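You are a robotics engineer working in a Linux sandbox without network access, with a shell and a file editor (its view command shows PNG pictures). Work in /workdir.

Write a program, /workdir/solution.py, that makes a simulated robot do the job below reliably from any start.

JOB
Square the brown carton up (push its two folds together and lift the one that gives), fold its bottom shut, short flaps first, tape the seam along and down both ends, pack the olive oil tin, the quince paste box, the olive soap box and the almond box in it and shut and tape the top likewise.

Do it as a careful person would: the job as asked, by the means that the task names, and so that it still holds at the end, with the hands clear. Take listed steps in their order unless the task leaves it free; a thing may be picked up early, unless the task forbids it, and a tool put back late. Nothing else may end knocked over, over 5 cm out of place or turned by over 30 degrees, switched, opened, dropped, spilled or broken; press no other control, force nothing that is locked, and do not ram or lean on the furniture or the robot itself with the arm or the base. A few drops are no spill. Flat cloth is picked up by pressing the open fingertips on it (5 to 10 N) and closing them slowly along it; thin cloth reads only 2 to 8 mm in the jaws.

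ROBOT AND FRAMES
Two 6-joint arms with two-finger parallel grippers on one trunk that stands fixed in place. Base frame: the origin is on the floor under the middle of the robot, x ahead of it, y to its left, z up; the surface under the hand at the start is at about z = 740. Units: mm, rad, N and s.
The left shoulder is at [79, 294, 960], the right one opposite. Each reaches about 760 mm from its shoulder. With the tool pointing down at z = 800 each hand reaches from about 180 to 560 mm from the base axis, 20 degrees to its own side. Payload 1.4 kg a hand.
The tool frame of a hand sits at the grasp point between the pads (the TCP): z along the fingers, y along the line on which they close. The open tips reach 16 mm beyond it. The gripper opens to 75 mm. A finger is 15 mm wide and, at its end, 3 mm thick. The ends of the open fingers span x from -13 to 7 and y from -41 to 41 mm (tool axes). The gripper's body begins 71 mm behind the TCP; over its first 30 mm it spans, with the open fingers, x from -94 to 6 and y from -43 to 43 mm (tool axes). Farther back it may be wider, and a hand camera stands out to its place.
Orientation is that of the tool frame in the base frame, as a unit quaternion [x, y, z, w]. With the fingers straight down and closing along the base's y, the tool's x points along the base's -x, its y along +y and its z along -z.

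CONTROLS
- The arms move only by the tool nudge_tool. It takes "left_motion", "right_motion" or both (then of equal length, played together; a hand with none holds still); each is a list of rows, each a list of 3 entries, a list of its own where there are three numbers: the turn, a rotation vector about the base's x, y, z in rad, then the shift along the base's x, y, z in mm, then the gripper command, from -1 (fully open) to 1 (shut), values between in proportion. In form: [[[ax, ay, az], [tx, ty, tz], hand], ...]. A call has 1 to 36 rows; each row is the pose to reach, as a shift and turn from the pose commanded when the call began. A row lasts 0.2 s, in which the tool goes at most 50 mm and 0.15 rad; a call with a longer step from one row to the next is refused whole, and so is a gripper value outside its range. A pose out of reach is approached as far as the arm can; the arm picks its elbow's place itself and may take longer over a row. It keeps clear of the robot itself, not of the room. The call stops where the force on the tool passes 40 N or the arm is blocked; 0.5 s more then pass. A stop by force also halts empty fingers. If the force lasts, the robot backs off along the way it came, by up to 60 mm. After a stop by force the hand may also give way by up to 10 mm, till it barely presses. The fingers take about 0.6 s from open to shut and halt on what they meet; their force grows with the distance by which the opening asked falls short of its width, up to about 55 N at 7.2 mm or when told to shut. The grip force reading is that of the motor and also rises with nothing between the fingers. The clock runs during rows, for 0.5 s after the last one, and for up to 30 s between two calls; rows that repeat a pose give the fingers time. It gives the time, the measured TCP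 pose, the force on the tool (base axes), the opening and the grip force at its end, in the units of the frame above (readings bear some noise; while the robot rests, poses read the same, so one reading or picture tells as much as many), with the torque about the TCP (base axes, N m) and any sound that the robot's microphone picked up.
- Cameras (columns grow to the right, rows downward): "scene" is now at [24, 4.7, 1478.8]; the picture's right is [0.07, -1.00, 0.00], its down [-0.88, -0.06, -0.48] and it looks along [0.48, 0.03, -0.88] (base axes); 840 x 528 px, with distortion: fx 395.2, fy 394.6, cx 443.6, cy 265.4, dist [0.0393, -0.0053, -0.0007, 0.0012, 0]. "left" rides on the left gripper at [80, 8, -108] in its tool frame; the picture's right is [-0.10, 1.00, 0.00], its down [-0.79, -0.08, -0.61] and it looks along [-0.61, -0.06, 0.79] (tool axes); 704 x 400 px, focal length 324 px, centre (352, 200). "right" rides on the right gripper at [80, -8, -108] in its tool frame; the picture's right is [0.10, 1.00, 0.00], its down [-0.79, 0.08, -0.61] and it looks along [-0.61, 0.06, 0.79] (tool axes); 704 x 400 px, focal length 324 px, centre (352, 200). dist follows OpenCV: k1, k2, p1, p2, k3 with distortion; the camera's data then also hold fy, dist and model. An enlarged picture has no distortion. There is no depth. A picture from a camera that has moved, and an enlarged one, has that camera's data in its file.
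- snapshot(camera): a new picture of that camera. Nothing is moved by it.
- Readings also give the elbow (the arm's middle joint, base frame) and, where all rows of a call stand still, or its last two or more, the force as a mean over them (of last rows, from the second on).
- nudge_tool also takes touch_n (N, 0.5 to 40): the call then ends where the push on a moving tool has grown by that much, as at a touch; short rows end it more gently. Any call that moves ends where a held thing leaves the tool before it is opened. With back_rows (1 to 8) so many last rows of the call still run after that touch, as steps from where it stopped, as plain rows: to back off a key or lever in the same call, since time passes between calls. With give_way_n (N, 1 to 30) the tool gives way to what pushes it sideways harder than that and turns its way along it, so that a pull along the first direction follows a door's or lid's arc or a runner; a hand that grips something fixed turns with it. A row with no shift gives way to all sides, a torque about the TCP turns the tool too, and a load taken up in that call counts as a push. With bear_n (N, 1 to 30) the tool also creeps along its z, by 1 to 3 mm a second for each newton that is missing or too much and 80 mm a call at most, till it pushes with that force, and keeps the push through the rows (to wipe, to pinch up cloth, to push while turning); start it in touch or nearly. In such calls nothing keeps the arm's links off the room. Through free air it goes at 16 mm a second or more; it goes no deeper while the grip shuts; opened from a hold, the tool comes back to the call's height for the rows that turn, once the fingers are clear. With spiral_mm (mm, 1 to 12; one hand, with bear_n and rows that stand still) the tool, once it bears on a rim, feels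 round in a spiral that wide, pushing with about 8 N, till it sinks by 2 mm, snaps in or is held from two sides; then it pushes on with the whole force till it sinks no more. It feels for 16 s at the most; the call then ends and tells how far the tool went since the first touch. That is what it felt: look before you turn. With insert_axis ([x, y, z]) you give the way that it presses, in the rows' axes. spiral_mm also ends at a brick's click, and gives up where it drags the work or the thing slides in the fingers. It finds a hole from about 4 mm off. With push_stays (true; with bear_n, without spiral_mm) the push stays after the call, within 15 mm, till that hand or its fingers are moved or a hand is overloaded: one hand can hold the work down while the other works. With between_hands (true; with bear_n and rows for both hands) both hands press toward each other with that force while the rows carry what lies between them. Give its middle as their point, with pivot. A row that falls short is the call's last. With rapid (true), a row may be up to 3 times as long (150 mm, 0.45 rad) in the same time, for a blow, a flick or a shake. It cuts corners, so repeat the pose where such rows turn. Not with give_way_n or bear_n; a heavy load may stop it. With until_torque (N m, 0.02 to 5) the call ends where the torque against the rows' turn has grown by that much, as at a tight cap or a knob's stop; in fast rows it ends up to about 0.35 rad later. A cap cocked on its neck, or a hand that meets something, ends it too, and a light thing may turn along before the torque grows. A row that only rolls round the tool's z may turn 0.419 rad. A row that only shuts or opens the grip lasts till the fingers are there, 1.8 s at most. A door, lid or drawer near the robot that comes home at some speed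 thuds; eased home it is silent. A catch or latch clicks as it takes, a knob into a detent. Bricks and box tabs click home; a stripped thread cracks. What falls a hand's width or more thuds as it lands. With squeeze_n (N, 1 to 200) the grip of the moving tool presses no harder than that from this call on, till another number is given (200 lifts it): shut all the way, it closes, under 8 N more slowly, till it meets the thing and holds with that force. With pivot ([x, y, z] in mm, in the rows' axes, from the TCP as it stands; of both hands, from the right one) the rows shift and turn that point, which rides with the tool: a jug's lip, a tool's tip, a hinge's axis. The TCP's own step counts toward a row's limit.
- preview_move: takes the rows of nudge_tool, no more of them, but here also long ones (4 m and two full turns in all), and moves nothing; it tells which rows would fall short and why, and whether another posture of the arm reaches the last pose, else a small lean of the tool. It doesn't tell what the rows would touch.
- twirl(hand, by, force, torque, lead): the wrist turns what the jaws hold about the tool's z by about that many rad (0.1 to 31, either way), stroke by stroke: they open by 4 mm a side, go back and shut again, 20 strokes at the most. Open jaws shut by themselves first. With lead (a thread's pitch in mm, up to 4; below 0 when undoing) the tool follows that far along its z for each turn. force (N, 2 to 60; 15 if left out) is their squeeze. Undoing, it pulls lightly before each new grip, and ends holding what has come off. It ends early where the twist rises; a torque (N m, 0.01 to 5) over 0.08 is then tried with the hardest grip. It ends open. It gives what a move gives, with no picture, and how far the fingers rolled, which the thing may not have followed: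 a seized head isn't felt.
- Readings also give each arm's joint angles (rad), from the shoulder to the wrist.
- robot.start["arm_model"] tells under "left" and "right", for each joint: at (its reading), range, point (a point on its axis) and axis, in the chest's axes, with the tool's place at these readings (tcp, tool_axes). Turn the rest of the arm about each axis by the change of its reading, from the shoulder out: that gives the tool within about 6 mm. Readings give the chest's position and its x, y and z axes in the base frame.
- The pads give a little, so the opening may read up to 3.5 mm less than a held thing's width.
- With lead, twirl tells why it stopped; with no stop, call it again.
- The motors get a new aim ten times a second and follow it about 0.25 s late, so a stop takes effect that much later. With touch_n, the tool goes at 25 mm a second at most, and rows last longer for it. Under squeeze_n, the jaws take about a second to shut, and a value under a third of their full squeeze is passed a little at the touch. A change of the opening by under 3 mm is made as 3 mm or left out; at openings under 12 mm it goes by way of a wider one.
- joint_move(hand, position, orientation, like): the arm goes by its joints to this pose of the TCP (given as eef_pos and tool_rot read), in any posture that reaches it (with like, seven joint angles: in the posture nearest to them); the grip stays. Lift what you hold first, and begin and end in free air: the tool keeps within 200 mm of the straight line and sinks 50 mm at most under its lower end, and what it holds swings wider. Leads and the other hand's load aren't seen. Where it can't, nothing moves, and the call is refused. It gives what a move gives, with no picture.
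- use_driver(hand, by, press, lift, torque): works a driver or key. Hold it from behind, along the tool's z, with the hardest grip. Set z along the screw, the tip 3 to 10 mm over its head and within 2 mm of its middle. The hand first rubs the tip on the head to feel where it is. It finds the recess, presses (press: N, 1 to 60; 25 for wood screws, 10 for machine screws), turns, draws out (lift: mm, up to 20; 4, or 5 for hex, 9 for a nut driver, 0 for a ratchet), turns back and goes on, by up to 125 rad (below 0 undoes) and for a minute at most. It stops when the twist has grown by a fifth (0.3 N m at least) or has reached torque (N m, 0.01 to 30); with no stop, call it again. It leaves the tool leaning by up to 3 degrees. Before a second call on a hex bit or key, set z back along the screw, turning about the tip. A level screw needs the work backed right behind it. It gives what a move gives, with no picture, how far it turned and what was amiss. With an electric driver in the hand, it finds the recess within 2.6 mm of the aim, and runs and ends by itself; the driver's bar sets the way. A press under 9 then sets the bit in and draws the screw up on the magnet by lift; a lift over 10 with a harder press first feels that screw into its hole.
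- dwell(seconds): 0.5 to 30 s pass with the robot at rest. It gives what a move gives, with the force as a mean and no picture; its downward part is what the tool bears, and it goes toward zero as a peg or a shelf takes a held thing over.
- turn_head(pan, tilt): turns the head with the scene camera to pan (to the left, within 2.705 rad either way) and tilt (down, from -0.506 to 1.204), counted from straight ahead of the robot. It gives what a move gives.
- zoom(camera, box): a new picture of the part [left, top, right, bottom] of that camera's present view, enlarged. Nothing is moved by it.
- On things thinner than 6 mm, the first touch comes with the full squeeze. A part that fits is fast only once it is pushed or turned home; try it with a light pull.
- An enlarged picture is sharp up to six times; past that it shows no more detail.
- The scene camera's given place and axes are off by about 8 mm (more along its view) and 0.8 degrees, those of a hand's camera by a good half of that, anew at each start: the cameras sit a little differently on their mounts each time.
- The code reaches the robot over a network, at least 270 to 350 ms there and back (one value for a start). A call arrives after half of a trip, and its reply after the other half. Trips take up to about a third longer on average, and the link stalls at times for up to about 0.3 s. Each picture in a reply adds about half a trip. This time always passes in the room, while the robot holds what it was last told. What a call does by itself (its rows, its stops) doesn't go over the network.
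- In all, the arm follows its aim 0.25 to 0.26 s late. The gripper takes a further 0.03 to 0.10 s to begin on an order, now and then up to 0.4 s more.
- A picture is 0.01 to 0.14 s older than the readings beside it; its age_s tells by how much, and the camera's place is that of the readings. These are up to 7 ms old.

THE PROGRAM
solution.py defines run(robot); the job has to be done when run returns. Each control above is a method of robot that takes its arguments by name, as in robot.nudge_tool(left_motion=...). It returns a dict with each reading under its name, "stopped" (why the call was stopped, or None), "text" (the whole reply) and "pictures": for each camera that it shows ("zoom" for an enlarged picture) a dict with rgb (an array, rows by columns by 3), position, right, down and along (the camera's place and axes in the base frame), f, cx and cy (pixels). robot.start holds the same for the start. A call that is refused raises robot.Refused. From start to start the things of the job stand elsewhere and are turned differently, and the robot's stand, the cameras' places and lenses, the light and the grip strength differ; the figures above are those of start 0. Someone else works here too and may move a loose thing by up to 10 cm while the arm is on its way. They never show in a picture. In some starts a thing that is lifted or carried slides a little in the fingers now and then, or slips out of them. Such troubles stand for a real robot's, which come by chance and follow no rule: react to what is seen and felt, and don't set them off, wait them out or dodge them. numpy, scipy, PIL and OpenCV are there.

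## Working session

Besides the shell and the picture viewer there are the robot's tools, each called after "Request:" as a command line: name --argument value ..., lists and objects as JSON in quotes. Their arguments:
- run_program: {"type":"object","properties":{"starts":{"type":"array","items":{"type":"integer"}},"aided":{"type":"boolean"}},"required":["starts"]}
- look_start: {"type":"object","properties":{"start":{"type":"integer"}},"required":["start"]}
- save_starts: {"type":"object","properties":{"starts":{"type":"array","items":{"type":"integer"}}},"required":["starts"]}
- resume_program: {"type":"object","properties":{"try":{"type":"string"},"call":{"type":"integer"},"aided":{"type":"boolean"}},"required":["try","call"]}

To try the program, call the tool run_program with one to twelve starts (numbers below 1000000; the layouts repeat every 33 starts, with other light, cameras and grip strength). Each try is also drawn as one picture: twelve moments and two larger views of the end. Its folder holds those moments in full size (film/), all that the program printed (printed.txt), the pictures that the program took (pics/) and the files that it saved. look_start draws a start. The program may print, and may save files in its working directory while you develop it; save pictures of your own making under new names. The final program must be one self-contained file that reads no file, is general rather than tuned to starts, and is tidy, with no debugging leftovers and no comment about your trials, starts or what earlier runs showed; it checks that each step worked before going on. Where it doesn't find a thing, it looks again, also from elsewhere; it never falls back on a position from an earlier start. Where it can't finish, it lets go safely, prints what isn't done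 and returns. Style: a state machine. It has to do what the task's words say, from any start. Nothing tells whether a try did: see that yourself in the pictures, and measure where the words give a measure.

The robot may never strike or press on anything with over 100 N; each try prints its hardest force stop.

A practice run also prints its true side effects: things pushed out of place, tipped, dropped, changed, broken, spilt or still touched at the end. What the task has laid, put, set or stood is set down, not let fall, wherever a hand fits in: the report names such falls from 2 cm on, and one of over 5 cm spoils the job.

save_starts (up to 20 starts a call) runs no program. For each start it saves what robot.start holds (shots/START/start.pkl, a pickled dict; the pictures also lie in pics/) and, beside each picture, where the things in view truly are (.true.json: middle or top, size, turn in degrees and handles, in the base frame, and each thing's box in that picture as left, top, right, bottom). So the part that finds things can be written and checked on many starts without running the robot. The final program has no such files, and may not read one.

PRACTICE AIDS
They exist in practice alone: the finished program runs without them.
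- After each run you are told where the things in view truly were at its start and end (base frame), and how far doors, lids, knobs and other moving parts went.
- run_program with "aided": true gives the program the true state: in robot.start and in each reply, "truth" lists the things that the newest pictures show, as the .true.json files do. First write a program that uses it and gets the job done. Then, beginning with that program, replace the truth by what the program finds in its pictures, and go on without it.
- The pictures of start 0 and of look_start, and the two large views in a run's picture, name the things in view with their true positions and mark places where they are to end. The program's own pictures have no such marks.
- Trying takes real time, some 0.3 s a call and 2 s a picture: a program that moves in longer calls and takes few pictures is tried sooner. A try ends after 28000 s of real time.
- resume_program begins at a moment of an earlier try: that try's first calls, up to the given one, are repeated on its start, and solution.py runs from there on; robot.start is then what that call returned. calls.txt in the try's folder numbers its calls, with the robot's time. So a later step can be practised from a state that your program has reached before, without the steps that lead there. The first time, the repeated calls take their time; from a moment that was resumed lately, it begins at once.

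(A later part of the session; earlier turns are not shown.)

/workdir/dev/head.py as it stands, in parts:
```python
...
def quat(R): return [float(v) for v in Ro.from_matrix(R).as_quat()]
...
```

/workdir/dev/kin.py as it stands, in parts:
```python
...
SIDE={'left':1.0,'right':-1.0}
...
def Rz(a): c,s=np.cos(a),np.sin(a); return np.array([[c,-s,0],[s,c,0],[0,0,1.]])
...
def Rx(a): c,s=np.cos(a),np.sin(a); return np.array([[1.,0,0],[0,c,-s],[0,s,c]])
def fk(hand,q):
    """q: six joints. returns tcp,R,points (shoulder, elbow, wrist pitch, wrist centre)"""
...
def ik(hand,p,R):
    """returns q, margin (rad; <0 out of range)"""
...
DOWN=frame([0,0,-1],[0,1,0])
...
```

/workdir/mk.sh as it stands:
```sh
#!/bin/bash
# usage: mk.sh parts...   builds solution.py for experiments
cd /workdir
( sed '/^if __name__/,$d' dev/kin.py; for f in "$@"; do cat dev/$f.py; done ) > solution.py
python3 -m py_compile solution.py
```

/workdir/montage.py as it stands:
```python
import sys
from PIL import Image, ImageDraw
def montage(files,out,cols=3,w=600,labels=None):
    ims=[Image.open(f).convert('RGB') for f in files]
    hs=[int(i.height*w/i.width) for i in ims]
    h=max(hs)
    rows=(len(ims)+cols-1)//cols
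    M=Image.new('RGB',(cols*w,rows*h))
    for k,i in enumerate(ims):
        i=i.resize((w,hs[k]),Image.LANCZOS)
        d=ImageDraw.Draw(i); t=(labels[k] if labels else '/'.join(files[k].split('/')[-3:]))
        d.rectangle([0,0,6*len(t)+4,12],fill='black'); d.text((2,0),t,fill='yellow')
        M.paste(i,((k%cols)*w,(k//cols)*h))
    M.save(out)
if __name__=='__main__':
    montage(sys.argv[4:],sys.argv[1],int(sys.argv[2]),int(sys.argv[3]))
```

View /workdir/m.png

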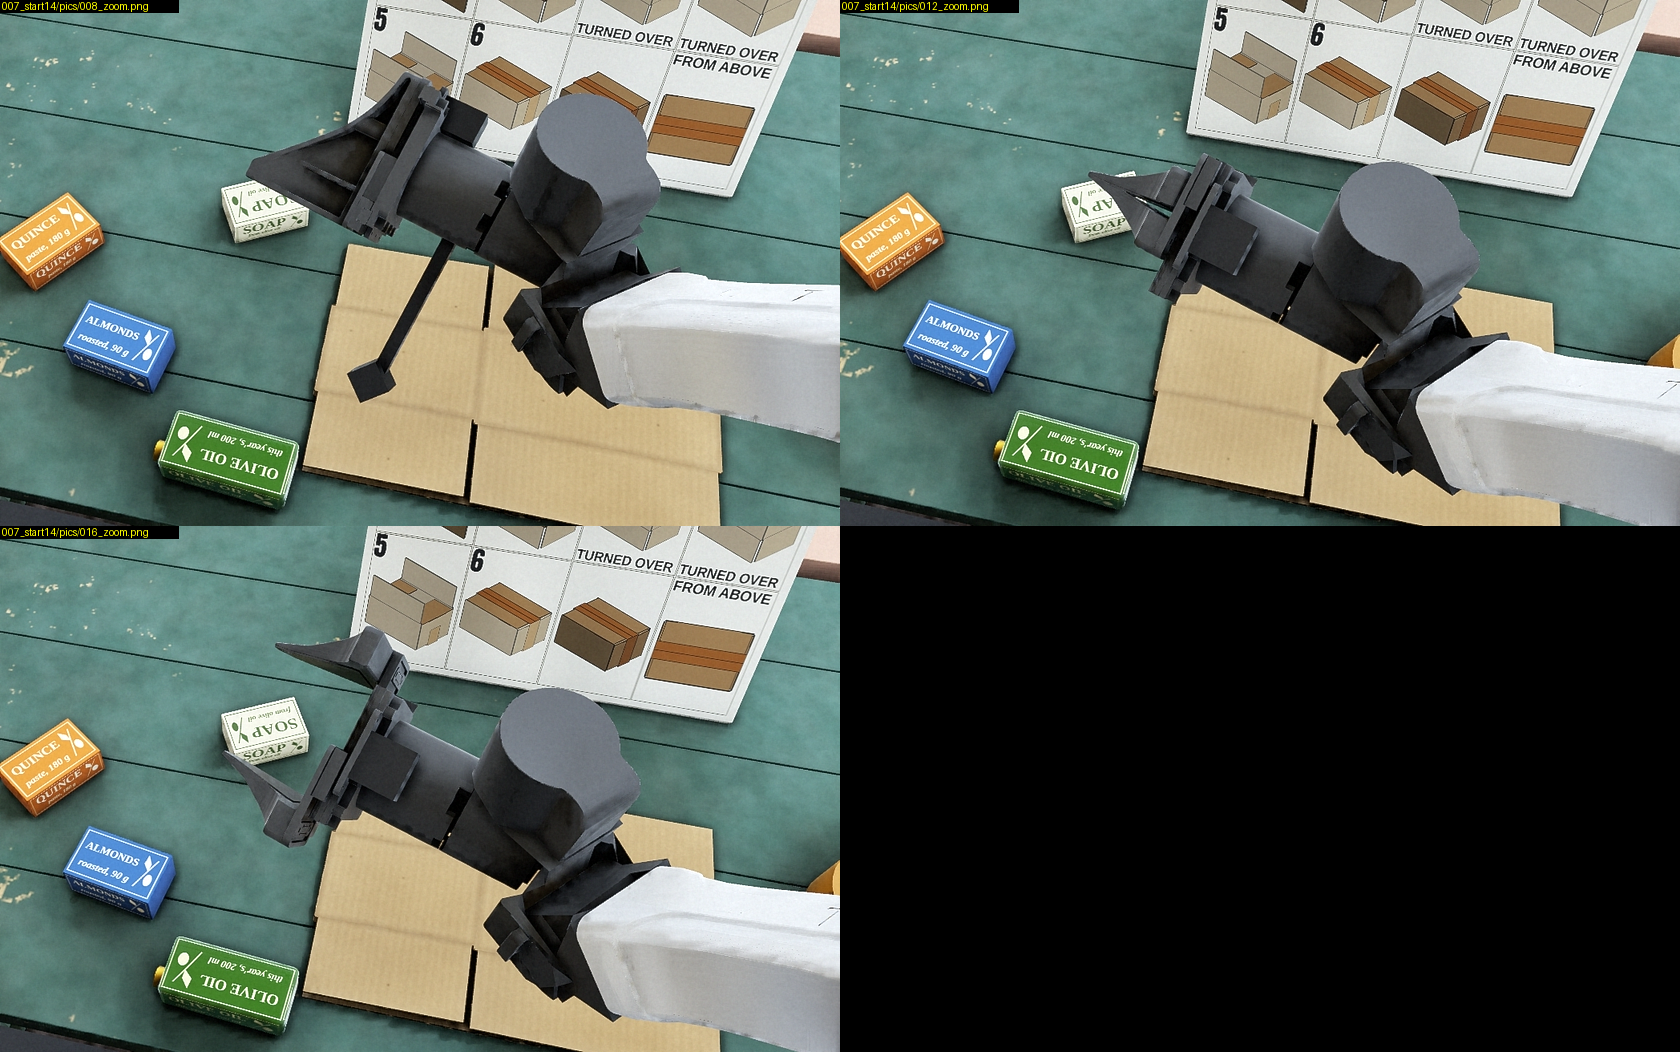

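```bash
cd /workdir; cat > dev/lib.py <<'E'
np.set_printoptions(suppress=True,precision=1,linewidth=170)
TABLE=740.0
OPEN,SHUT=-1.0,1.0
def A(*v): return np.array(v,float)
def unit(v): v=np.asarray(v,float); return v/np.linalg.norm(v)
def rot(axis,a): return Ro.from_rotvec(unit(axis)*a).as_matrix()
def rvec(R): return Ro.from_matrix(R).as_rotvec()
def opening(mm): return float(np.clip(1-2*mm/75.0,-1,1))
class Bot:
    def __init__(s,robot):
        s.robot=robot; s.r=robot.start; s.p={}; s.R={}; s.g={}
        for h in SIDE:
            s.sync(h); s.g[h]=opening(s.r[h+'_grip_width'])
            if s.r[h+'_grip_force']>5: s.g[h]=SHUT
    def pos(s,h): return A(*s.r[h+'_eef_pos'])
    def ori(s,h): return Ro.from_quat(s.r[h+'_tool_rot']).as_matrix()
    def force(s,h): return A(*s.r.get(h+'_mean force',s.r[h+'_contact_force']))
    def width(s,h): return s.r[h+'_grip_width']
    def joints(s,h): return np.delete(s.r[h+'_joint angles'],2)
    def sync(s,h): s.p[h]=s.pos(h); s.R[h]=s.ori(h)
    def jump(s,h,p,R):
        s.r=s.robot.joint_move(hand=h,position=[float(v) for v in p],orientation=quat(R))
        s.p[h]=A(*p); s.R[h]=R
        if s.r['stopped']: s.sync(h); print('jump stopped',s.r['stopped'])
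    def move(s,speed=150,turn=0.6,hold=0,**kw):
        """left=/right= lists of (p,R,grip) waypoints"""
        paths={h:kw.pop(h) for h in SIDE if h in kw}
        paths={h:([w] if isinstance(w,tuple) else w) for h,w in paths.items()}
        cur={h:(s.p[h],s.R[h],s.g[h]) for h in paths}; rows={h:[] for h in paths}
        for k in range(max(len(w) for w in paths.values())):
            nxt={};n=1
            for h,w in paths.items():
                t=tuple(w[min(k,len(w)-1)])+(None,None)
                nxt[h]=tuple(cur[h][i] if t[i] is None else t[i] for i in range(3))
                n=max(n,np.linalg.norm(nxt[h][0]-cur[h][0])/min(speed*0.2,49),np.linalg.norm(rvec(nxt[h][1]@cur[h][1].T))/min(turn*0.2,0.147))
            n=int(np.ceil(n-1e-6))
            for h in paths:
                v=rvec(nxt[h][1]@cur[h][1].T)
                for i in range(1,n+1):
                    rows[h].append((cur[h][0]+(nxt[h][0]-cur[h][0])*i/n,Ro.from_rotvec(v*i/n).as_matrix()@cur[h][1],nxt[h][2]))
            cur=nxt
        for h in rows: rows[h]+=[rows[h][-1]]*hold
        for h in rows:
            m=min(ik(h,w[0],w[1])[1] for w in rows[h])
            if m<0.02: print('!! reach',h,round(m,2),rows[h][-1][0])
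        n=len(next(iter(rows.values())))
        for i in range(0,n,36):
            args={h+'_motion':[[rvec(R@s.R[h].T).tolist(),(p-s.p[h]).tolist(),float(g)] for p,R,g in w[i:i+36]] for h,w in rows.items()}
            s.r=s.robot.nudge_tool(**args,**kw)
            for h,w in rows.items(): s.p[h],s.R[h],s.g[h]=w[i:i+36][-1]
            extra=[l for l in s.r['text'].split('\n') if not l.startswith(('t:','left_','right_','chest','head pan','left joints','right joints'))]
            if extra: print('  >>',extra)
            if s.r['stopped']:
                for h in rows: s.sync(h)
                return s.r['stopped']
    def show(s,tag,*hs):
        for h in hs or SIDE:
            print(f"{tag} t{s.r['t']:.0f} {h[0]} p{s.pos(h)} e{s.pos(h)-s.p[h]} a{np.degrees(rvec(s.ori(h)@s.R[h].T))} F{s.force(h)} w{s.width(h)}")
    def snap(s,cam='scene'):
        r=s.robot.snapshot(camera=cam); s.truth={t['name']:t for t in r.get('truth',[])} if isinstance(r.get('truth'),list) else {t['name']:t for t in r.get('truth',{}).get('things',[])}
        return r['pictures'][cam]
    def carton(s,tag=''):
        o=[]
        for n,t in s.truth.items():
            if n=='brown carton': o.insert(0,f"c{t['centre']} y{t['yaw']} t{t['tilt']}")
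            elif 'now' in t: o.append(''.join(w[0] for w in n.split()[2:])+f"={t['now']:.0f}")
        print('   ',tag,' '.join(o))
def tip(p,R,d=16): return np.asarray(p,float)-R[:,2]*d
E
cat > dev/e1.py <<'E'
def run(robot):
    b=Bot(robot)
    RL=Rx(-0.25)@DOWN; RR=Rx(0.6)@DOWN
    b.move(left=(tip([400,55,800],RL),RL,SHUT),right=(tip([400,-355,800],RR),RR,SHUT),hold=2); b.show('above')
    for h in SIDE:
        b.move(**{h:(b.p[h]-[0,0,35],)},hold=1); b.show('near',h)
        b.move(**{h:(b.p[h]-[0,0,45],)},speed=20,touch_n=4); b.show('touch',h)
        b.move(**{h:(b.p[h],)},hold=3); b.show('rest',h)
        b.move(**{h:(b.p[h]+[0,0,2],)},hold=3); b.show('up2',h)
    b.snap(); b.carton()
    b.move(left=(b.p['left']+[0,-20,0],),speed=30,hold=2); b.show('l','left')
    b.move(right=(b.p['right']+[0,20,0],),speed=30,hold=2); b.show('r','right')
    b.snap(); b.carton()
    for i in range(4):
        b.move(right=(b.p['right']+[0,5,0],),speed=30,hold=2); b.show('push')
        b.snap(); b.carton()
    for i in range(3):
        b.move(right=(b.p['right']+[0,2,10],),speed=30,hold=2); b.show('lift')
        b.snap(); b.carton()
E
./mk.sh head lib e1
```

```text
(no output)
```

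Request:
run_program --starts '[14]' --aided true

```text
start 14: the program ran to its end; ended at 37 s after 27 calls; force stops 0; side effects: produce carton right is still touched; produce carton left is still touched; picture: runs/008_start14/film.png
truly, at the start (base frame, mm): brown carton middle [400.0, -75.0, 742.0], turned -90.0 degrees; olive oil tin middle [264.0, 101.0, 759.0], turned 86.0 degrees; brown carton inside top [355.0, -75.0, 818.0], turned -90.0 degrees; quince paste box middle [455.0, 331.0, 756.0], turned -35.0 degrees; olive soap box middle [545.0, 126.0, 755.0], turned 119.0 degrees; almond box middle [352.0, 225.0, 759.0], turned -99.0 degrees; brown carton front bottom flap middle [311.0, -75.0, 742.0], turned to 0.0 degrees (shut 90.0, open 0.0); brown carton left bottom flap middle [315.0, -40.0, 748.0], turned to 0.0 degrees (shut 90.0, open 0.0); brown carton left wall middle [400.0, -40.0, 748.0], turned to 2.0 degrees (shut 90.0, open 0.0); brown carton back bottom flap middle [311.0, -225.0, 751.0], turned to 0.0 degrees (shut 90.0, open 0.0); brown carton back wall middle [400.0, -225.0, 751.0], turned to 178.0 degrees (shut 90.0, open 0.0); brown carton left top flap middle [485.0, -40.0, 748.0], turned to 0.0 degrees (shut 90.0, open 0.0); brown carton front top flap middle [489.0, -75.0, 742.0], turned to 0.0 degrees (shut 90.0, open 0.0); brown carton back top flap middle [489.0, -225.0, 751.0], turned to 0.0 degrees (shut 90.0, open 0.0); green tape gun middle [424.0, -486.0, 769.0], turned 10.0 degrees
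truly, at the end (base frame, mm): brown carton middle [401.0, -66.0, 748.0], turned -89.0 degrees; olive oil tin middle [264.0, 101.0, 759.0], turned 86.0 degrees; brown carton inside top [357.0, -63.0, 825.0], turned -89.0 degrees; quince paste box middle [455.0, 331.0, 756.0], turned -35.0 degrees; olive soap box middle [545.0, 126.0, 755.0], turned 119.0 degrees; almond box middle [352.0, 225.0, 759.0], turned -99.0 degrees; brown carton left wall middle [400.0, -31.0, 753.0], turned to 2.0 degrees (shut 90.0, open 0.0); brown carton right wall middle [406.0, -251.0, 762.0], turned to 2.0 degrees (shut 90.0, open 0.0); brown carton left top flap middle [485.0, -29.0, 753.0], turned to 0.0 degrees (shut 90.0, open 0.0); brown carton left bottom flap middle [316.0, -33.0, 753.0], turned to 0.0 degrees (shut 90.0, open 0.0); brown carton back wall middle [405.0, -215.0, 766.0], turned to 178.0 degrees (shut 90.0, open 0.0); brown carton right bottom flap middle [321.0, -253.0, 762.0], turned to -0.0 degrees (shut 90.0, open 0.0); brown carton front top flap middle [490.0, -64.0, 748.0], turned to 0.0 degrees (shut 90.0, open 0.0); brown carton front bottom flap middle [313.0, -69.0, 748.0], turned to 0.0 degrees (shut 90.0, open 0.0); green tape gun middle [424.0, -485.0, 769.0], turned 10.0 degrees; brown carton back top flap middle [494.0, -213.0, 766.0], turned to 0.0 degrees (shut 90.0, open 0.0)
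truly, parts that move: brown carton front bottom flap turns from 90 (shut) to 0 (open) degrees: 0 at the start, 0 to 0 on the way, 0 at the end; brown carton left bottom flap turns from 90 (shut) to 0 (open) degrees: 0 at the start, 0 to 0 on the way, 0 at the end; brown carton left wall turns from 90 (shut) to 0 (open) degrees: 2 at the start, 2 to 2 on the way, 2 at the end; brown carton back bottom flap turns from 90 (shut) to 0 (open) degrees: 0 at the start, 0 to 0 on the way, 0 at the end; brown carton back wall turns from 90 (shut) to 0 (open) degrees: 178 at the start, 178 to 178 on the way, 178 at the end; brown carton left top flap turns from 90 (shut) to 0 (open) degrees: 0 at the start, 0 to 0 on the way, 0 at the end; brown carton front top flap turns from 90 (shut) to 0 (open) degrees: 0 at the start, 0 to 0 on the way, 0 at the end; brown carton back top flap turns from 90 (shut) to 0 (open) degrees: 0 at the start, 0 to 0 on the way, 0 at the end
p[ 404.5 -364.   762.9] e[0. 0. 0.] a[0. 0. 0.] F[ 2.1 -1.1  1.4] w0.0
rest t16 r p[ 404.4 -363.7  762.8] e[-0.1  0.3 -0.1] a[0. 0. 0.] F[ 0.8 -0.6  0.9] w0.0
up2 t18 r p[ 404.5 -363.5  763. ] e[ 0.   0.5 -1.9] a[0. 0. 0.] F[ 1.4 -0.5 -0.8] w0.0
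     c[400.0, -75.0, 742.0] y-90.0 t0 lw=2 ltf=0 lbf=0 bw=178 btf=0 ftf=0 fbf=0 bbf=0
l t21 l p[403.   40.3 761.1] e[ 0.2 -0.4  0.8] a[-0.6 -0.6 -0.3] F[-3.1  2.5  1.1] w0.0
r t23 r p[ 400.4 -347.   760.5] e[-4.1 -3.  -4.4] a[ 0.1  1.3 -0.2] F[ 2.2 -1.7 -1.3] w0.0
     c[400.0, -75.0, 742.0] y-90.0 t0 lw=2 ltf=0 bw=178 lbf=0 ftf=0 btf=0 fbf=0 bbf=0
push t25 l p[402.5  41.  761.2] e[-0.3  0.3  0.9] a[-0.2 -0.4 -0.3] F[-3.6  2.4  0.8] w0.0
push t25 r p[ 400.4 -343.9  760.1] e[-4.1 -4.9 -4.8] a[-0.1  0.9 -0.2] F[ 2.2 -2.5 -1.2] w0.0
     c[400.0, -72.0, 742.0] y-90.0 t0 lw=2 ltf=0 lbf=0 bw=178 ftf=0 btf=0 fbf=0 bbf=0
push t26 l p[402.1  41.6 760.8] e[-0.7  0.9  0.5] a[ 0.  -0.4 -0.2] F[-2.5  2.6  1.8] w0.0
push t26 r p[ 401.3 -342.9  760.3] e[-3.2 -8.9 -4.6] a[-0.5  0.6 -0.4] F[ 3.3 -4.3 -1.3] w0.0
     c[400.0, -72.0, 742.0] y-90.0 t0 lw=2 ltf=0 bw=178 lbf=0 ftf=0 btf=0 fbf=0 bbf=0
push t28 l p[401.9  42.9 761. ] e[-0.9  2.2  0.7] a[ 0.2 -0.3 -0.2] F[-2.2  2.3  1.7] w0.0
push t28 r p[ 402.8 -340.8  760.1] e[ -1.7 -11.8  -4.8] a[-1.   0.3 -0.4] F[ 2.2 -5.  -0.6] w0.0
     c[400.0, -70.0, 742.0] y-89.0 t0 lw=2 ltf=0 bw=178 lbf=0 ftf=0 btf=0 fbf=0 bbf=0
push t30 l p[401.7  44.  760.8] e[-1.1  3.3  0.5] a[ 0.6 -0.1 -0.1] F[-2.   2.9  2.3] w0.0
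push t30 r p[ 403.9 -339.   760.2] e[ -0.6 -15.   -4.7] a[-1.8 -0.  -0.4] F[ 2.7 -6.6 -0.2] w0.0
     c[400.0, -69.0, 742.0] y-89.0 t0 lw=2 ltf=0 bw=178 lbf=0 ftf=0 btf=0 fbf=0 bbf=0
lift t32 l p[401.5  44.8 760.7] e[-1.3  4.1  0.4] a[0.7 0.  0. ] F[-2.5  2.9  2.5] w0.0
lift t32 r p[ 405.3 -337.9  764.5] e[  0.8 -15.9 -10.4] a[-2.2 -0.3 -0.1] F[ 1.9 -4.6 -2.1] w0.0
     c[401.0, -68.0, 743.0] y-89.0 t1 lw=2 ltf=0 bw=178 lbf=0 ftf=0 btf=0 fbf=0 bbf=0
lift t35 l p[401.5  45.3 760.7] e[-1.3  4.6  0.4] a[0.8 0.  0. ] F[-2.1  2.9  2. ] w0.0
lift t35 r p[ 406.  -337.1  774.7] e[  1.5 -17.1 -10.2] a[-2.3 -0.7  0. ] F[ 2.7 -5.3 -2. ] w0.0
     c[401.0, -67.0, 746.0] y-89.0 t2 lw=2 ltf=0 lbf=0 bw=178 ftf=0 fbf=0 btf=0 bbf=0
lift t37 l p[401.3  46.6 760.8] e[-1.5  5.9  0.5] a[1.2 0.  0. ] F[-1.6  2.7  2.3] w0.0
lift t37 r p[ 407.9 -335.2  783.2] e[  3.4 -17.2 -11.7] a[-2.6 -1.1 -0.1] F[ 1.9 -5.2 -1.6] w0.0
     c[401.0, -66.0, 748.0] y-89.0 t3 lw=2 ltf=0 lbf=0 bw=178 ftf=0 fbf=0 btf=0 bbf=0
```

```bash
cd /workdir; d=$(ls -d runs/* | tail -1); cat $d/printed.txt | head -60; python3 montage.py m.png 3 600 $(ls $d/pics/*.png | grep -v 000_)
```

```text
above t3 l p[399.7  61.1 817.6] e[-0.3  2.1  2.1] a[ 0.4 -0.2  0. ] F[-1.9  1.6  0.2] w0.0
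above t3 r p[ 402.9 -364.1  815.8] e[ 2.9 -0.1  2.6] a[-0.7 -0.2  0.2] F[-3.7  1.9  0.5] w0.0
near t5 l p[402.8  59.9 786.2] e[2.8 0.9 5.7] a[ 0.1 -0.9  0.1] F[ 2.6 -0.8  0.4] w0.0
  >> ["stopped in row 10 (left hand): the force on the tool changed by as much as was asked; the commanded pose now lies on the row's line, as far along as the tool got"]
touch t8 l p[402.8  60.7 758.3] e[0. 0. 0.] a[0. 0. 0.] F[0.6 0.3 0.1] w0.0
rest t9 l p[402.8  60.7 758.3] e[0. 0. 0.] a[0. 0. 0.] F[-0.3 -0.   0.1] w0.0
up2 t11 l p[402.6  60.4 758.4] e[-0.2 -0.3 -1.9] a[0. 0. 0.] F[ 1.5 -0.8 -0.6] w0.0
near t12 r p[ 404.  -364.   784.6] e[4.  0.  6.4] a[-0.9 -0.9  0.3] F[-0.2  0.7  1.2] w0.0
  >> ["stopped in row 8 (right hand): the force on the tool changed by as much as was asked; the commanded pose now lies on the row's line, as far along as the tool got"]
touch t15 r p[ 404.5 -364.   762.9] e[0. 0. 0.] a[0. 0. 0.] F[ 2.1 -1.1  1.4] w0.0
rest t16 r p[ 404.4 -363.7  762.8] e[-0.1  0.3 -0.1] a[0. 0. 0.] F[ 0.8 -0.6  0.9] w0.0
up2 t18 r p[ 404.5 -363.5  763. ] e[ 0.   0.5 -1.9] a[0. 0. 0.] F[ 1.4 -0.5 -0.8] w0.0
     c[400.0, -75.0, 742.0] y-90.0 t0 lw=2 ltf=0 lbf=0 bw=178 btf=0 ftf=0 fbf=0 bbf=0
l t21 l p[403.   40.3 761.1] e[ 0.2 -0.4  0.8] a[-0.6 -0.6 -0.3] F[-3.1  2.5  1.1] w0.0
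r t23 r p[ 400.4 -347.   760.5] e[-4.1 -3.  -4.4] a[ 0.1  1.3 -0.2] F[ 2.2 -1.7 -1.3] w0.0
     c[400.0, -75.0, 742.0] y-90.0 t0 lw=2 ltf=0 bw=178 lbf=0 ftf=0 btf=0 fbf=0 bbf=0
push t25 l p[402.5  41.  761.2] e[-0.3  0.3  0.9] a[-0.2 -0.4 -0.3] F[-3.6  2.4  0.8] w0.0
push t25 r p[ 400.4 -343.9  760.1] e[-4.1 -4.9 -4.8] a[-0.1  0.9 -0.2] F[ 2.2 -2.5 -1.2] w0.0
     c[400.0, -72.0, 742.0] y-90.0 t0 lw=2 ltf=0 lbf=0 bw=178 ftf=0 btf=0 fbf=0 bbf=0
push t26 l p[402.1  41.6 760.8] e[-0.7  0.9  0.5] a[ 0.  -0.4 -0.2] F[-2.5  2.6  1.8] w0.0
push t26 r p[ 401.3 -342.9  760.3] e[-3.2 -8.9 -4.6] a[-0.5  0.6 -0.4] F[ 3.3 -4.3 -1.3] w0.0
     c[400.0, -72.0, 742.0] y-90.0 t0 lw=2 ltf=0 bw=178 lbf=0 ftf=0 btf=0 fbf=0 bbf=0
push t28 l p[401.9  42.9 761. ] e[-0.9  2.2  0.7] a[ 0.2 -0.3 -0.2] F[-2.2  2.3  1.7] w0.0
push t28 r p[ 402.8 -340.8  760.1] e[ -1.7 -11.8  -4.8] a[-1.   0.3 -0.4] F[ 2.2 -5.  -0.6] w0.0
     c[400.0, -70.0, 742.0] y-89.0 t0 lw=2 ltf=0 bw=178 lbf=0 ftf=0 btf=0 fbf=0 bbf=0
push t30 l p[401.7  44.  760.8] e[-1.1  3.3  0.5] a[ 0.6 -0.1 -0.1] F[-2.   2.9  2.3] w0.0
push t30 r p[ 403.9 -339.   760.2] e[ -0.6 -15.   -4.7] a[-1.8 -0.  -0.4] F[ 2.7 -6.6 -0.2] w0.0
     c[400.0, -69.0, 742.0] y-89.0 t0 lw=2 ltf=0 bw=178 lbf=0 ftf=0 btf=0 fbf=0 bbf=0
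lift t32 l p[401.5  44.8 760.7] e[-1.3  4.1  0.4] a[0.7 0.  0. ] F[-2.5  2.9  2.5] w0.0
lift t32 r p[ 405.3 -337.9  764.5] e[  0.8 -15.9 -10.4] a[-2.2 -0.3 -0.1] F[ 1.9 -4.6 -2.1] w0.0
     c[401.0, -68.0, 743.0] y-89.0 t1 lw=2 ltf=0 bw=178 lbf=0 ftf=0 btf=0 fbf=0 bbf=0
lift t35 l p[401.5  45.3 760.7] e[-1.3  4.6  0.4] a[0.8 0.  0. ] F[-2.1  2.9  2. ] w0.0
lift t35 r p[ 406.  -337.1  774.7] e[  1.5 -17.1 -10.2] a[-2.3 -0.7  0. ] F[ 2.7 -5.3 -2. ] w0.0
     c[401.0, -67.0, 746.0] y-89.0 t2 lw=2 ltf=0 lbf=0 bw=178 ftf=0 fbf=0 btf=0 bbf=0
lift t37 l p[401.3  46.6 760.8] e[-1.5  5.9  0.5] a[1.2 0.  0. ] F[-1.6  2.7  2.3] w0.0
lift t37 r p[ 407.9 -335.2  783.2] e[  3.4 -17.2 -11.7] a[-2.6 -1.1 -0.1] F[ 1.9 -5.2 -1.6] w0.0
     c[401.0, -66.0, 748.0] y-89.0 t3 lw=2 ltf=0 lbf=0 bw=178 ftf=0 fbf=0 btf=0 bbf=0
```

```bash
cd /workdir; cat >> dev/head.py <<'E'
import builtins
def print(*a):
    with open('log.txt','a') as f: builtins.print(*a,file=f)
E
sed -i "s/if extra: print('  >>',extra)/if extra: print('  >>',[e[:60] for e in extra])/" dev/lib.py
cat > lg <<'E'
#!/bin/bash
d=$(ls -d /workdir/runs/* | tail -1); echo $d; cat $d/log.txt | cut -c1-220 | tail -${1:-60}
E
chmod +x lg
cat > dev/e1.py <<'E'
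def run(robot):
    b=Bot(robot)
    RL=Rx(-0.25)@DOWN; RR=Rx(0.45)@DOWN
    b.move(left=(tip([400,50,770],RL),RL,SHUT),right=(tip([400,-350,770],RR),RR,SHUT),hold=1)
    for h in SIDE:
        b.move(**{h:(b.p[h]-[0,0,45],)},speed=20,touch_n=5); b.show('touch',h)
    b.move(left=(b.p['left']+[0,-20,0],),right=(b.p['right']+[0,20,0],),speed=30,hold=2)
    for i in range(7):
        b.move(left=(b.p['left']+[0,-7,0],),right=(b.p['right']+[0,9,0],),speed=30,hold=2); b.show('push')
        b.snap(); b.carton()
        if b.truth['brown carton left wall']['now']>6: break
    for i in range(4):
        b.move(right=(b.p['right']+[0,2,15],),speed=30,hold=2); b.show('lift')
        b.snap(); b.carton()
E
./mk.sh head lib e1
```

```text
(no output)
```

Request:
run_program --starts '[14]' --aided true

```text
start 14: the program ran to its end; ended at 36 s after 26 calls; force stops 0; side effects: produce carton left is still touched; produce carton right is still touched; picture: runs/009_start14/film.png
truly, at the start (base frame, mm): brown carton middle [400.0, -75.0, 742.0], turned -90.0 degrees; olive oil tin middle [264.0, 101.0, 759.0], turned 86.0 degrees; brown carton inside top [355.0, -75.0, 818.0], turned -90.0 degrees; quince paste box middle [455.0, 331.0, 756.0], turned -35.0 degrees; olive soap box middle [545.0, 126.0, 755.0], turned 119.0 degrees; almond box middle [352.0, 225.0, 759.0], turned -99.0 degrees; brown carton front bottom flap middle [311.0, -75.0, 742.0], turned to 0.0 degrees (shut 90.0, open 0.0); brown carton left bottom flap middle [315.0, -40.0, 748.0], turned to 0.0 degrees (shut 90.0, open 0.0); brown carton left wall middle [400.0, -40.0, 748.0], turned to 2.0 degrees (shut 90.0, open 0.0); brown carton back bottom flap middle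 [311.0, -225.0, 751.0], turned to 0.0 degrees (shut 90.0, open 0.0); brown carton back wall middle [400.0, -225.0, 751.0], turned to 178.0 degrees (shut 90.0, open 0.0); brown carton left top flap middle [485.0, -40.0, 748.0], turned to 0.0 degrees (shut 90.0, open 0.0); brown carton front top flap middle [489.0, -75.0, 742.0], turned to 0.0 degrees (shut 90.0, open 0.0); brown carton back top flap middle [489.0, -225.0, 751.0], turned to 0.0 degrees (shut 90.0, open 0.0); green tape gun middle [424.0, -486.0, 769.0], turned 10.0 degrees
truly, at the end (base frame, mm): brown carton middle [399.0, -67.0, 755.0], turned -88.0 degrees; olive oil tin middle [264.0, 101.0, 759.0], turned 86.0 degrees; brown carton inside top [354.0, -60.0, 831.0], turned -88.0 degrees; quince paste box middle [455.0, 331.0, 756.0], turned -35.0 degrees; olive soap box middle [545.0, 126.0, 755.0], turned 119.0 degrees; almond box middle [352.0, 225.0, 759.0], turned -99.0 degrees; brown carton left wall middle [397.0, -32.0, 757.0], turned to 2.0 degrees (shut 90.0, open 0.0); brown carton right wall middle [405.0, -251.0, 779.0], turned to 2.0 degrees (shut 90.0, open 0.0); brown carton left top flap middle [482.0, -29.0, 757.0], turned to 0.0 degrees (shut 90.0, open 0.0); brown carton back wall middle [404.0, -215.0, 781.0], turned to 178.0 degrees (shut 90.0, open 0.0); brown carton left bottom flap middle [312.0, -35.0, 757.0], turned to 0.0 degrees (shut 90.0, open 0.0); brown carton right bottom flap middle [320.0, -254.0, 779.0], turned to -0.0 degrees (shut 90.0, open 0.0); brown carton front top flap middle [487.0, -64.0, 755.0], turned to 0.0 degrees (shut 90.0, open 0.0); brown carton back top flap middle [493.0, -212.0, 781.0], turned to 0.0 degrees (shut 90.0, open 0.0); brown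 carton front bottom flap middle [310.0, -71.0, 755.0], turned to 0.0 degrees (shut 90.0, open 0.0); brown carton back bottom flap middle [315.0, -218.0, 781.0], turned to 0.0 degrees (shut 90.0, open 0.0)
truly, parts that move: brown carton front bottom flap turns from 90 (shut) to 0 (open) degrees: 0 at the start, 0 to 0 on the way, 0 at the end; brown carton left bottom flap turns from 90 (shut) to 0 (open) degrees: 0 at the start, 0 to 0 on the way, 0 at the end; brown carton left wall turns from 90 (shut) to 0 (open) degrees: 2 at the start, 2 to 2 on the way, 2 at the end; brown carton back bottom flap turns from 90 (shut) to 0 (open) degrees: 0 at the start, 0 to 0 on the way, 0 at the end; brown carton back wall turns from 90 (shut) to 0 (open) degrees: 178 at the start, 178 to 178 on the way, 178 at the end; brown carton left top flap turns from 90 (shut) to 0 (open) degrees: 0 at the start, 0 to 0 on the way, 0 at the end; brown carton front top flap turns from 90 (shut) to 0 (open) degrees: 0 at the start, 0 to 0 on the way, 0 at the end; brown carton back top flap turns from 90 (shut) to 0 (open) degrees: 0 at the start, 0 to 0 on the way, 0 at the end
```

```bash
cd /workdir; ./lg
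```

```text
/workdir/runs/009_start14
  >> ['stopped in row 11 (left hand): the force on the tool changed']
touch t6 l p[403.8  54.  758.3] e[0. 0. 0.] a[0. 0. 0.] F[ 0.7 -0.4  0.9] w0.0
  >> ['stopped in row 12 (right hand): the force on the tool change']
touch t9 r p[ 405.3 -357.   756.5] e[0. 0. 0.] a[0. 0. 0.] F[ 0.3 -0.6  1.1] w0.0
push t13 l p[405.2  36.  761.7] e[1.4 9.  3.4] a[ 0.8 -0.1  0. ] F[-3.5  4.2  1.9] w0.0
push t13 r p[ 406.1 -343.8  756.7] e[  0.8 -15.8   0.2] a[-1.6 -0.1 -0.4] F[ 2.6 -5.9  2. ] w0.0
     c[400.0, -77.0, 742.0] y-90.0 t0 lw=2 ltf=0 bw=178 lbf=0 ftf=0 btf=0 fbf=0 bbf=0
push t15 l p[404.8  36.  761.7] e[ 1.  16.   3.4] a[2.1 0.2 0.1] F[-3.5  5.3  3.1] w0.0
push t15 r p[ 406.4 -341.9  756.8] e[  1.1 -22.9   0.3] a[-3.2 -0.4 -0.3] F[ 2.5 -7.5  3.4] w0.0
     c[400.0, -76.0, 742.0] y-90.0 t0 lw=2 ltf=0 bw=178 lbf=0 ftf=0 btf=0 fbf=0 bbf=0
push t17 l p[402.7  36.  761.7] e[-1.1 23.   3.4] a[3.6 0.8 0.3] F[-4.   8.1  4. ] w0.0
push t17 r p[ 407.9 -339.7  756.8] e[  2.6 -29.7   0.3] a[-4.6 -0.6 -0.3] F[ 2.7 -8.8  3. ] w0.0
     c[399.0, -75.0, 742.0] y-89.0 t0 lw=2 ltf=0 bw=178 lbf=0 ftf=0 btf=0 fbf=0 bbf=0
push t19 l p[401.6  35.9 762.1] e[-2.2 29.9  3.8] a[5.  1.2 0.4] F[-3.5  9.   4.5] w0.0
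push t19 r p[ 408.7 -338.   756.9] e[  3.4 -37.    0.4] a[-6.1 -1.1 -0.2] F[  1.7 -10.6   4.2] w0.0
     c[398.0, -74.0, 742.0] y-89.0 t0 lw=2 ltf=0 bw=178 lbf=0 ftf=0 btf=0 fbf=0 bbf=0
push t22 l p[401.   35.7 762.1] e[-2.8 36.7  3.8] a[6.2 1.5 0.3] F[-2.8  9.3  5.2] w0.0
push t22 r p[ 409.5 -336.4  756.8] e[  4.2 -44.4   0.3] a[-7.6 -1.  -0.2] F[  1.2 -12.4   5.6] w0.0
     c[398.0, -74.0, 742.0] y-89.0 t0 lw=2 ltf=0 bw=178 lbf=0 ftf=0 btf=0 fbf=0 bbf=0
push t24 l p[400.4  35.5 762. ] e[-3.4 43.5  3.7] a[7.8 1.9 0.6] F[-3.8 11.1  5.5] w0.0
push t24 r p[ 410.4 -335.   756.9] e[  5.1 -52.    0.4] a[-9.3 -1.4 -0.1] F[  1.9 -13.8   5.5] w0.0
     c[398.0, -73.0, 742.0] y-89.0 t0 lw=2 ltf=0 bw=178 lbf=0 ftf=0 btf=0 fbf=0 bbf=0
push t26 l p[400.   35.1 762. ] e[-3.8 50.1  3.7] a[9.  2.3 0.6] F[-3.6 12.   6.1] w0.0
push t26 r p[ 410.8 -333.4  756.7] e[  5.5 -59.4   0.2] a[-10.9  -1.5  -0.1] F[  1.4 -15.8   6.8] w0.0
     c[398.0, -73.0, 742.0] y-89.0 t0 lw=2 ltf=0 bw=178 lbf=0 ftf=0 btf=0 fbf=0 bbf=0
lift t28 l p[399.5  37.  761.7] e[-4.3 52.   3.4] a[9.7 2.4 0.6] F[-3.1 12.7  6.7] w0.0
lift t28 r p[ 410.8 -331.   758.1] e[  5.5 -59.  -13.4] a[-11.5  -1.6   0.4] F[  3.2 -15.1  -1. ] w0.0
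     c[398.0, -71.0, 742.0] y-88.0 t0 lw=2 ltf=0 bw=178 lbf=0 ftf=0 btf=0 fbf=0 bbf=0
lift t30 l p[399.3  38.  761.6] e[-4.5 53.   3.3] a[10.   2.4  0.6] F[-3.1 12.3  7.2] w0.0
lift t30 r p[ 414.1 -329.4  770.2] e[  8.8 -59.4 -16.3] a[-11.7  -2.6   0.2] F[  0.7 -13.9  -1.8] w0.0
     c[399.0, -70.0, 745.0] y-88.0 t2 lw=2 ltf=0 bw=178 lbf=0 ftf=0 btf=0 fbf=0 bbf=0
lift t33 l p[399.2  39.2 761.8] e[-4.6 54.2  3.5] a[10.2  2.4  0.7] F[-2.6 12.3  6.9] w0.0
lift t33 r p[ 413.6 -327.1  786.3] e[  8.3 -59.1 -15.2] a[-11.9  -2.7   0.3] F[  0.1 -13.8  -1.1] w0.0
     c[398.0, -68.0, 750.0] y-88.0 t4 lw=2 ltf=0 bw=178 lbf=0 ftf=0 btf=0 fbf=0 bbf=0
lift t35 l p[399.1  39.7 761.4] e[-4.7 54.7  3.1] a[10.6  2.4  0.7] F[-2.6 12.5  6.8] w0.0
lift t35 r p[ 413.9 -325.1  801.3] e[  8.6 -59.1 -15.2] a[-11.9  -2.5   0.2] F[ -0.1 -13.7  -1.1] w0.0
     c[399.0, -67.0, 754.0] y-88.0 t7 lw=2 ltf=0 bw=178 lbf=0 ftf=0 btf=0 fbf=0 bbf=0
```

```bash
cd /workdir; cat >> dev/lib.py <<'E'
def jac(hand,q):
    p,R,_=fk(hand,q); J=np.zeros((6,6))
    for i in range(6):
        d=np.zeros(6); d[i]=1e-5
        p2,R2,_=fk(hand,q+d); J[:3,i]=(p2-p)/1e-2; J[3:,i]=rvec(R2@R.T)/1e-5
    return J
def lagrec(b):
    with open('lag.jsonl','a') as f:
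        for h in SIDE:
            q=ik(h,b.p[h],b.R[h])[0]
            if q is not None: f.write(json.dumps([h,q.tolist(),b.joints(h).tolist(),b.force(h).tolist(),b.r[h+'_torque']])+'\n')
E
cat > dev/e1.py <<'E'
def run(robot):
    b=Bot(robot)
    for tl,tr in [(0.6,0.0),(0.3,0.6)]:
        b.snap(); c=A(*b.truth['brown carton']['centre']); a=np.radians(b.truth['brown carton']['yaw']); u=A(np.cos(a),np.sin(a),0)
        Y=Rz(a+np.pi/2)
        RL=Y@Rx(-tl)@DOWN; RR=Y@Rx(tr)@DOWN
        pl=c-u*125; pr=c+u*275; pl[2]=pr[2]=770
        b.move(left=(tip(pl,RL),RL,SHUT),right=(tip(pr,RR),RR,SHUT),hold=1)
        for h in SIDE:
            b.move(**{h:(b.p[h]-[0,0,45],)},speed=20,touch_n=5); b.show('touch',h)
        L0,R0=b.p['left'],b.p['right']
        for d in [30,60,85,110,130]:
            k=(d-20)*0.0035
            b.move(left=(L0+u*d,Y@Rx(-tl-k)@DOWN),right=(R0-u*d,Y@Rx(tr+k)@DOWN),speed=30,hold=2); b.show('push'); lagrec(b)
            b.snap(); b.carton()
            if b.truth['brown carton left wall']['now']>6: return
        b.move(left=[(L0,RL),(L0+[0,0,40],)],right=[(R0,RR),(R0+[0,0,40],)],speed=80)
E
./mk.sh head lib e1
```

```text
(no output)
```

Request:
run_program --starts '[14]' --aided true

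```text
start 14: the program ran to its end; ended at 54 s after 30 calls; force stops 3, the hardest at 66 N; side effects: none; picture: runs/010_start14/film.png
truly, at the start (base frame, mm): brown carton middle [400.0, -75.0, 742.0], turned -90.0 degrees; olive oil tin middle [264.0, 101.0, 759.0], turned 86.0 degrees; brown carton inside top [355.0, -75.0, 818.0], turned -90.0 degrees; quince paste box middle [455.0, 331.0, 756.0], turned -35.0 degrees; olive soap box middle [545.0, 126.0, 755.0], turned 119.0 degrees; almond box middle [352.0, 225.0, 759.0], turned -99.0 degrees; brown carton front bottom flap middle [311.0, -75.0, 742.0], turned to 0.0 degrees (shut 90.0, open 0.0); brown carton left bottom flap middle [315.0, -40.0, 748.0], turned to 0.0 degrees (shut 90.0, open 0.0); brown carton left wall middle [400.0, -40.0, 748.0], turned to 2.0 degrees (shut 90.0, open 0.0); brown carton back bottom flap middle [311.0, -225.0, 751.0], turned to 0.0 degrees (shut 90.0, open 0.0); brown carton back wall middle [400.0, -225.0, 751.0], turned to 178.0 degrees (shut 90.0, open 0.0); brown carton left top flap middle [485.0, -40.0, 748.0], turned to 0.0 degrees (shut 90.0, open 0.0); brown carton front top flap middle [489.0, -75.0, 742.0], turned to 0.0 degrees (shut 90.0, open 0.0); brown carton back top flap middle [489.0, -225.0, 751.0], turned to 0.0 degrees (shut 90.0, open 0.0); green tape gun middle [424.0, -486.0, 769.0], turned 10.0 degrees
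truly, at the end (base frame, mm): brown carton middle [363.0, -297.0, 742.0], turned -76.0 degrees; olive oil tin middle [264.0, 102.0, 759.0], turned 86.0 degrees; brown carton inside top [320.0, -308.0, 818.0], turned -76.0 degrees; quince paste box middle [455.0, 331.0, 756.0], turned -35.0 degrees; olive soap box middle [545.0, 126.0, 755.0], turned 119.0 degrees; almond box middle [352.0, 225.0, 759.0], turned -99.0 degrees; brown carton front top flap middle [449.0, -276.0, 742.0], turned to 0.3 degrees (shut 90.0, open 0.0); brown carton left wall middle [355.0, -263.0, 748.0], turned to 2.0 degrees (shut 90.0, open 0.0); brown carton back wall middle [399.0, -443.0, 751.0], turned to 178.0 degrees (shut 90.0, open 0.0); brown carton left top flap middle [437.0, -243.0, 748.0], turned to -0.0 degrees (shut 90.0, open 0.0); brown carton back top flap middle [485.0, -422.0, 751.0], turned to -0.0 degrees (shut 90.0, open 0.0); brown carton front bottom flap middle [277.0, -318.0, 742.0], turned to 0.0 degrees (shut 90.0, open 0.0); brown carton left bottom flap middle [272.0, -283.0, 748.0], turned to -0.0 degrees (shut 90.0, open 0.0); brown carton back bottom flap middle [312.0, -464.0, 751.0], turned to 0.0 degrees (shut 90.0, open 0.0); green tape gun middle [432.0, -598.0, 769.0], turned -8.0 degrees; leaflet middle [769.0, -150.0, 873.0], turned -90.0 degrees
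truly, parts that move: brown carton front bottom flap turns from 90 (shut) to 0 (open) degrees: 0 at the start, 0 to 0 on the way, 0 at the end; brown carton left bottom flap turns from 90 (shut) to 0 (open) degrees: 0 at the start, 0 to 0 on the way, -0 at the end; brown carton left wall turns from 90 (shut) to 0 (open) degrees: 2 at the start, 2 to 2 on the way, 2 at the end; brown carton back bottom flap turns from 90 (shut) to 0 (open) degrees: 0 at the start, 0 to 0 on the way, 0 at the end; brown carton back wall turns from 90 (shut) to 0 (open) degrees: 178 at the start, 178 to 178 on the way, 178 at the end; brown carton left top flap turns from 90 (shut) to 0 (open) degrees: 0 at the start, 0 to 0 on the way, -0 at the end; brown carton front top flap turns from 90 (shut) to 0 (open) degrees: 0 at the start, 0 to 0.3 on the way, 0.3 at the end; brown carton back top flap turns from 90 (shut) to 0 (open) degrees: 0 at the start, 0 to 0 on the way, -0 at the end
```

```bash
cd /workdir; ./lg
```

```text
/workdir/runs/010_start14
  >> ['stopped in row 11 (left hand): the force on the tool changed']
touch t7 l p[400.6  58.3 757.6] e[0. 0. 0.] a[0. 0. 0.] F[ 0.6 -0.4  0.9] w0.0
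  >> ['stopped in row 12 (right hand): the force on the tool change']
touch t10 r p[ 403.4 -349.3  755.9] e[0. 0. 0.] a[0. 0. 0.] F[-2.  -0.5  0.5] w0.0
push t12 l p[400.6  43.6 759.6] e[ 0.  15.3  2. ] a[1.8 0.6 0.7] F[-3.4  6.3  3. ] w0.0
push t12 r p[ 402.8 -335.4  756.6] e[ -0.6 -16.1   0.7] a[-2.1 -0.1 -0.5] F[-1.3 -4.  -0.1] w0.0
     c[400.0, -74.0, 742.0] y-90.0 t0 lw=2 bw=178 ltf=0 lbf=0 btf=0 bbf=0 ftf=0 fbf=0
push t15 l p[400.4  39.3 759. ] e[-0.2 41.   1.4] a[7.1 2.3 2.8] F[-3.1 16.3 12.2] w0.0
push t15 r p[ 404.9 -335.6  756.1] e[  1.5 -46.3   0.2] a[-9.1 -0.4 -0.4] F[  1.2 -11.8   0.9] w0.0
     c[401.0, -76.0, 742.0] y-90.0 t0 lw=2 bw=178 ltf=0 lbf=0 btf=0 bbf=0 ftf=0 fbf=0
push t18 l p[401.1  35.2 758.6] e[ 0.5 61.9  1. ] a[9.3 5.3 4.4] F[-3.5 26.4 19. ] w0.0
push t18 r p[ 406.8 -336.7  755.8] e[  3.4 -72.4  -0.1] a[-14.9  -0.9  -0.3] F[  0.4 -17.2   2.7] w0.0
     c[402.0, -79.0, 742.0] y-90.0 t0 lw=2 bw=178 ltf=0 lbf=0 btf=0 bbf=0 ftf=0 fbf=0
  >> ['stops so far: 1, the hardest at 41 N', 'stopped in row 3 (left hand): the force on the tool passed i']
push t20 l p[395.9  43.5 758.6] e[0. 0. 0.] a[0. 0. 0.] F[ 1.3 -0.3 -0.3] w0.0
push t20 r p[ 409.6 -348.6  756.9] e[0. 0. 0.] a[0. 0. 0.] F[-0.1 -0.5  0. ] w0.0
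     c[403.0, -80.0, 742.0] y-89.0 t0 lw=2 bw=178 ltf=0 lbf=0 btf=0 bbf=0 ftf=0 fbf=0
  >> ['stops so far: 2, the hardest at 41 N', 'stopped in row 15 (left hand): the force on the tool passed ']
push t24 l p[399.4  34.2 759.1] e[0. 0. 0.] a[0. 0. 0.] F[ 0.9 -0.3  0.7] w0.0
push t24 r p[ 412.4 -351.9  757.2] e[0. 0. 0.] a[0. 0. 0.] F[-0.7 -0.7  0.2] w0.0
     c[406.0, -87.0, 742.0] y-89.0 t0 lw=2 bw=178 lbf=0 ltf=0 btf=0 bbf=0 fbf=0 ftf=0
  >> ['stops so far: 2, the hardest at 41 N']
  >> ['stops so far: 2, the hardest at 41 N']
  >> ['stops so far: 2, the hardest at 41 N', 'stopped in row 11 (left hand): the force on the tool changed']
touch t32 l p[417.6  48.8 758.6] e[0. 0. 0.] a[0. 0. 0.] F[-0.4 -0.2  1.4] w0.0
  >> ['stops so far: 2, the hardest at 41 N', 'stopped in row 9 (right hand): the force on the tool changed']
touch t35 r p[ 396.6 -348.8  761.3] e[0. 0. 0.] a[0. 0. 0.] F[ 0.9 -0.6  0.1] w0.0
  >> ['stops so far: 2, the hardest at 41 N']
push t37 l p[416.   40.4 760.7] e[-0.6 21.6  2.1] a[2.9 0.7 0.4] F[-3.7  7.1  3.7] w0.0
push t37 r p[ 398.  -339.9  762.5] e[  0.4 -21.1   1.2] a[-2.8 -0.5 -1.1] F[ 0.2 -7.7  3.2] w0.0
     c[407.0, -71.0, 745.0] y-91.0 t2 lw=2 ltf=0 bw=178 lbf=0 ftf=0 bbf=0 btf=0 fbf=0
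  >> ['stops so far: 2, the hardest at 41 N']
push t40 l p[415.1  38.5 759.6] e[-0.4 49.7  1. ] a[9.1 1.1 0.8] F[-1.8 12.5  7.1] w0.0
push t40 r p[ 398.9 -337.5  762.7] e[  0.2 -48.7   1.4] a[-8.7 -0.6 -0.9] F[ -0.4 -16.1   9. ] w0.0
     c[406.0, -71.0, 745.0] y-91.0 t2 lw=2 ltf=0 bw=178 lbf=0 ftf=0 bbf=0 btf=0 fbf=0
  >> ['stops so far: 2, the hardest at 41 N']
push t43 l p[414.4  37.5 758.4] e[-0.2 73.6 -0.2] a[14.3  1.9  1.5] F[-4.3 18.8 11.7] w0.0
push t43 r p[ 400.4 -334.7  763.2] e[  0.8 -70.8   1.9] a[-13.7  -0.8  -1.1] F[ -2.9 -23.1  14.8] w0.0
     c[406.0, -71.0, 744.0] y-91.0 t1 lw=2 ltf=0 bw=178 lbf=0 ftf=0 bbf=0 btf=0 fbf=0
  >> ['stops so far: 3, the hardest at 66 N', 'stopped in row 5 (right hand): the force on the tool passed ']
push t45 l p[415.3  22.5 759. ] e[0. 0. 0.] a[0. 0. 0.] F[-0.5  0.8 -0.2] w0.0
push t45 r p[ 405.5 -304.6  768.2] e[0. 0. 0.] a[0. 0. 0.] F[ 0.7 -0.7  1.1] w0.0
     c[411.0, -154.0, 746.0] y-95.0 t2 bw=178 btf=-0 bbf=0 lw=2 lbf=-0 ftf=0 ltf=-0 fbf=0
  >> ['stops so far: 3, the hardest at 66 N']
push t50 l p[421.6 -60.1 760.2] e[ 8.5 21.   1.6] a[2.6 0.2 2.4] F[-2.5  7.4  4. ] w0.0
push t50 r p[ 409.7 -232.1  768. ] e[  8.6 -13.2   6.7] a[-1.8 -1.9 -1.2] F[ 0.1 -3.6  3.7] w0.0
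     c[388.0, -183.0, 742.0] y-87.0 t0 ftf=0 lw=2 ltf=-0 bw=178 fbf=0 btf=-0 lbf=-0 bbf=0
  >> ['stops so far: 3, the hardest at 66 N']
```

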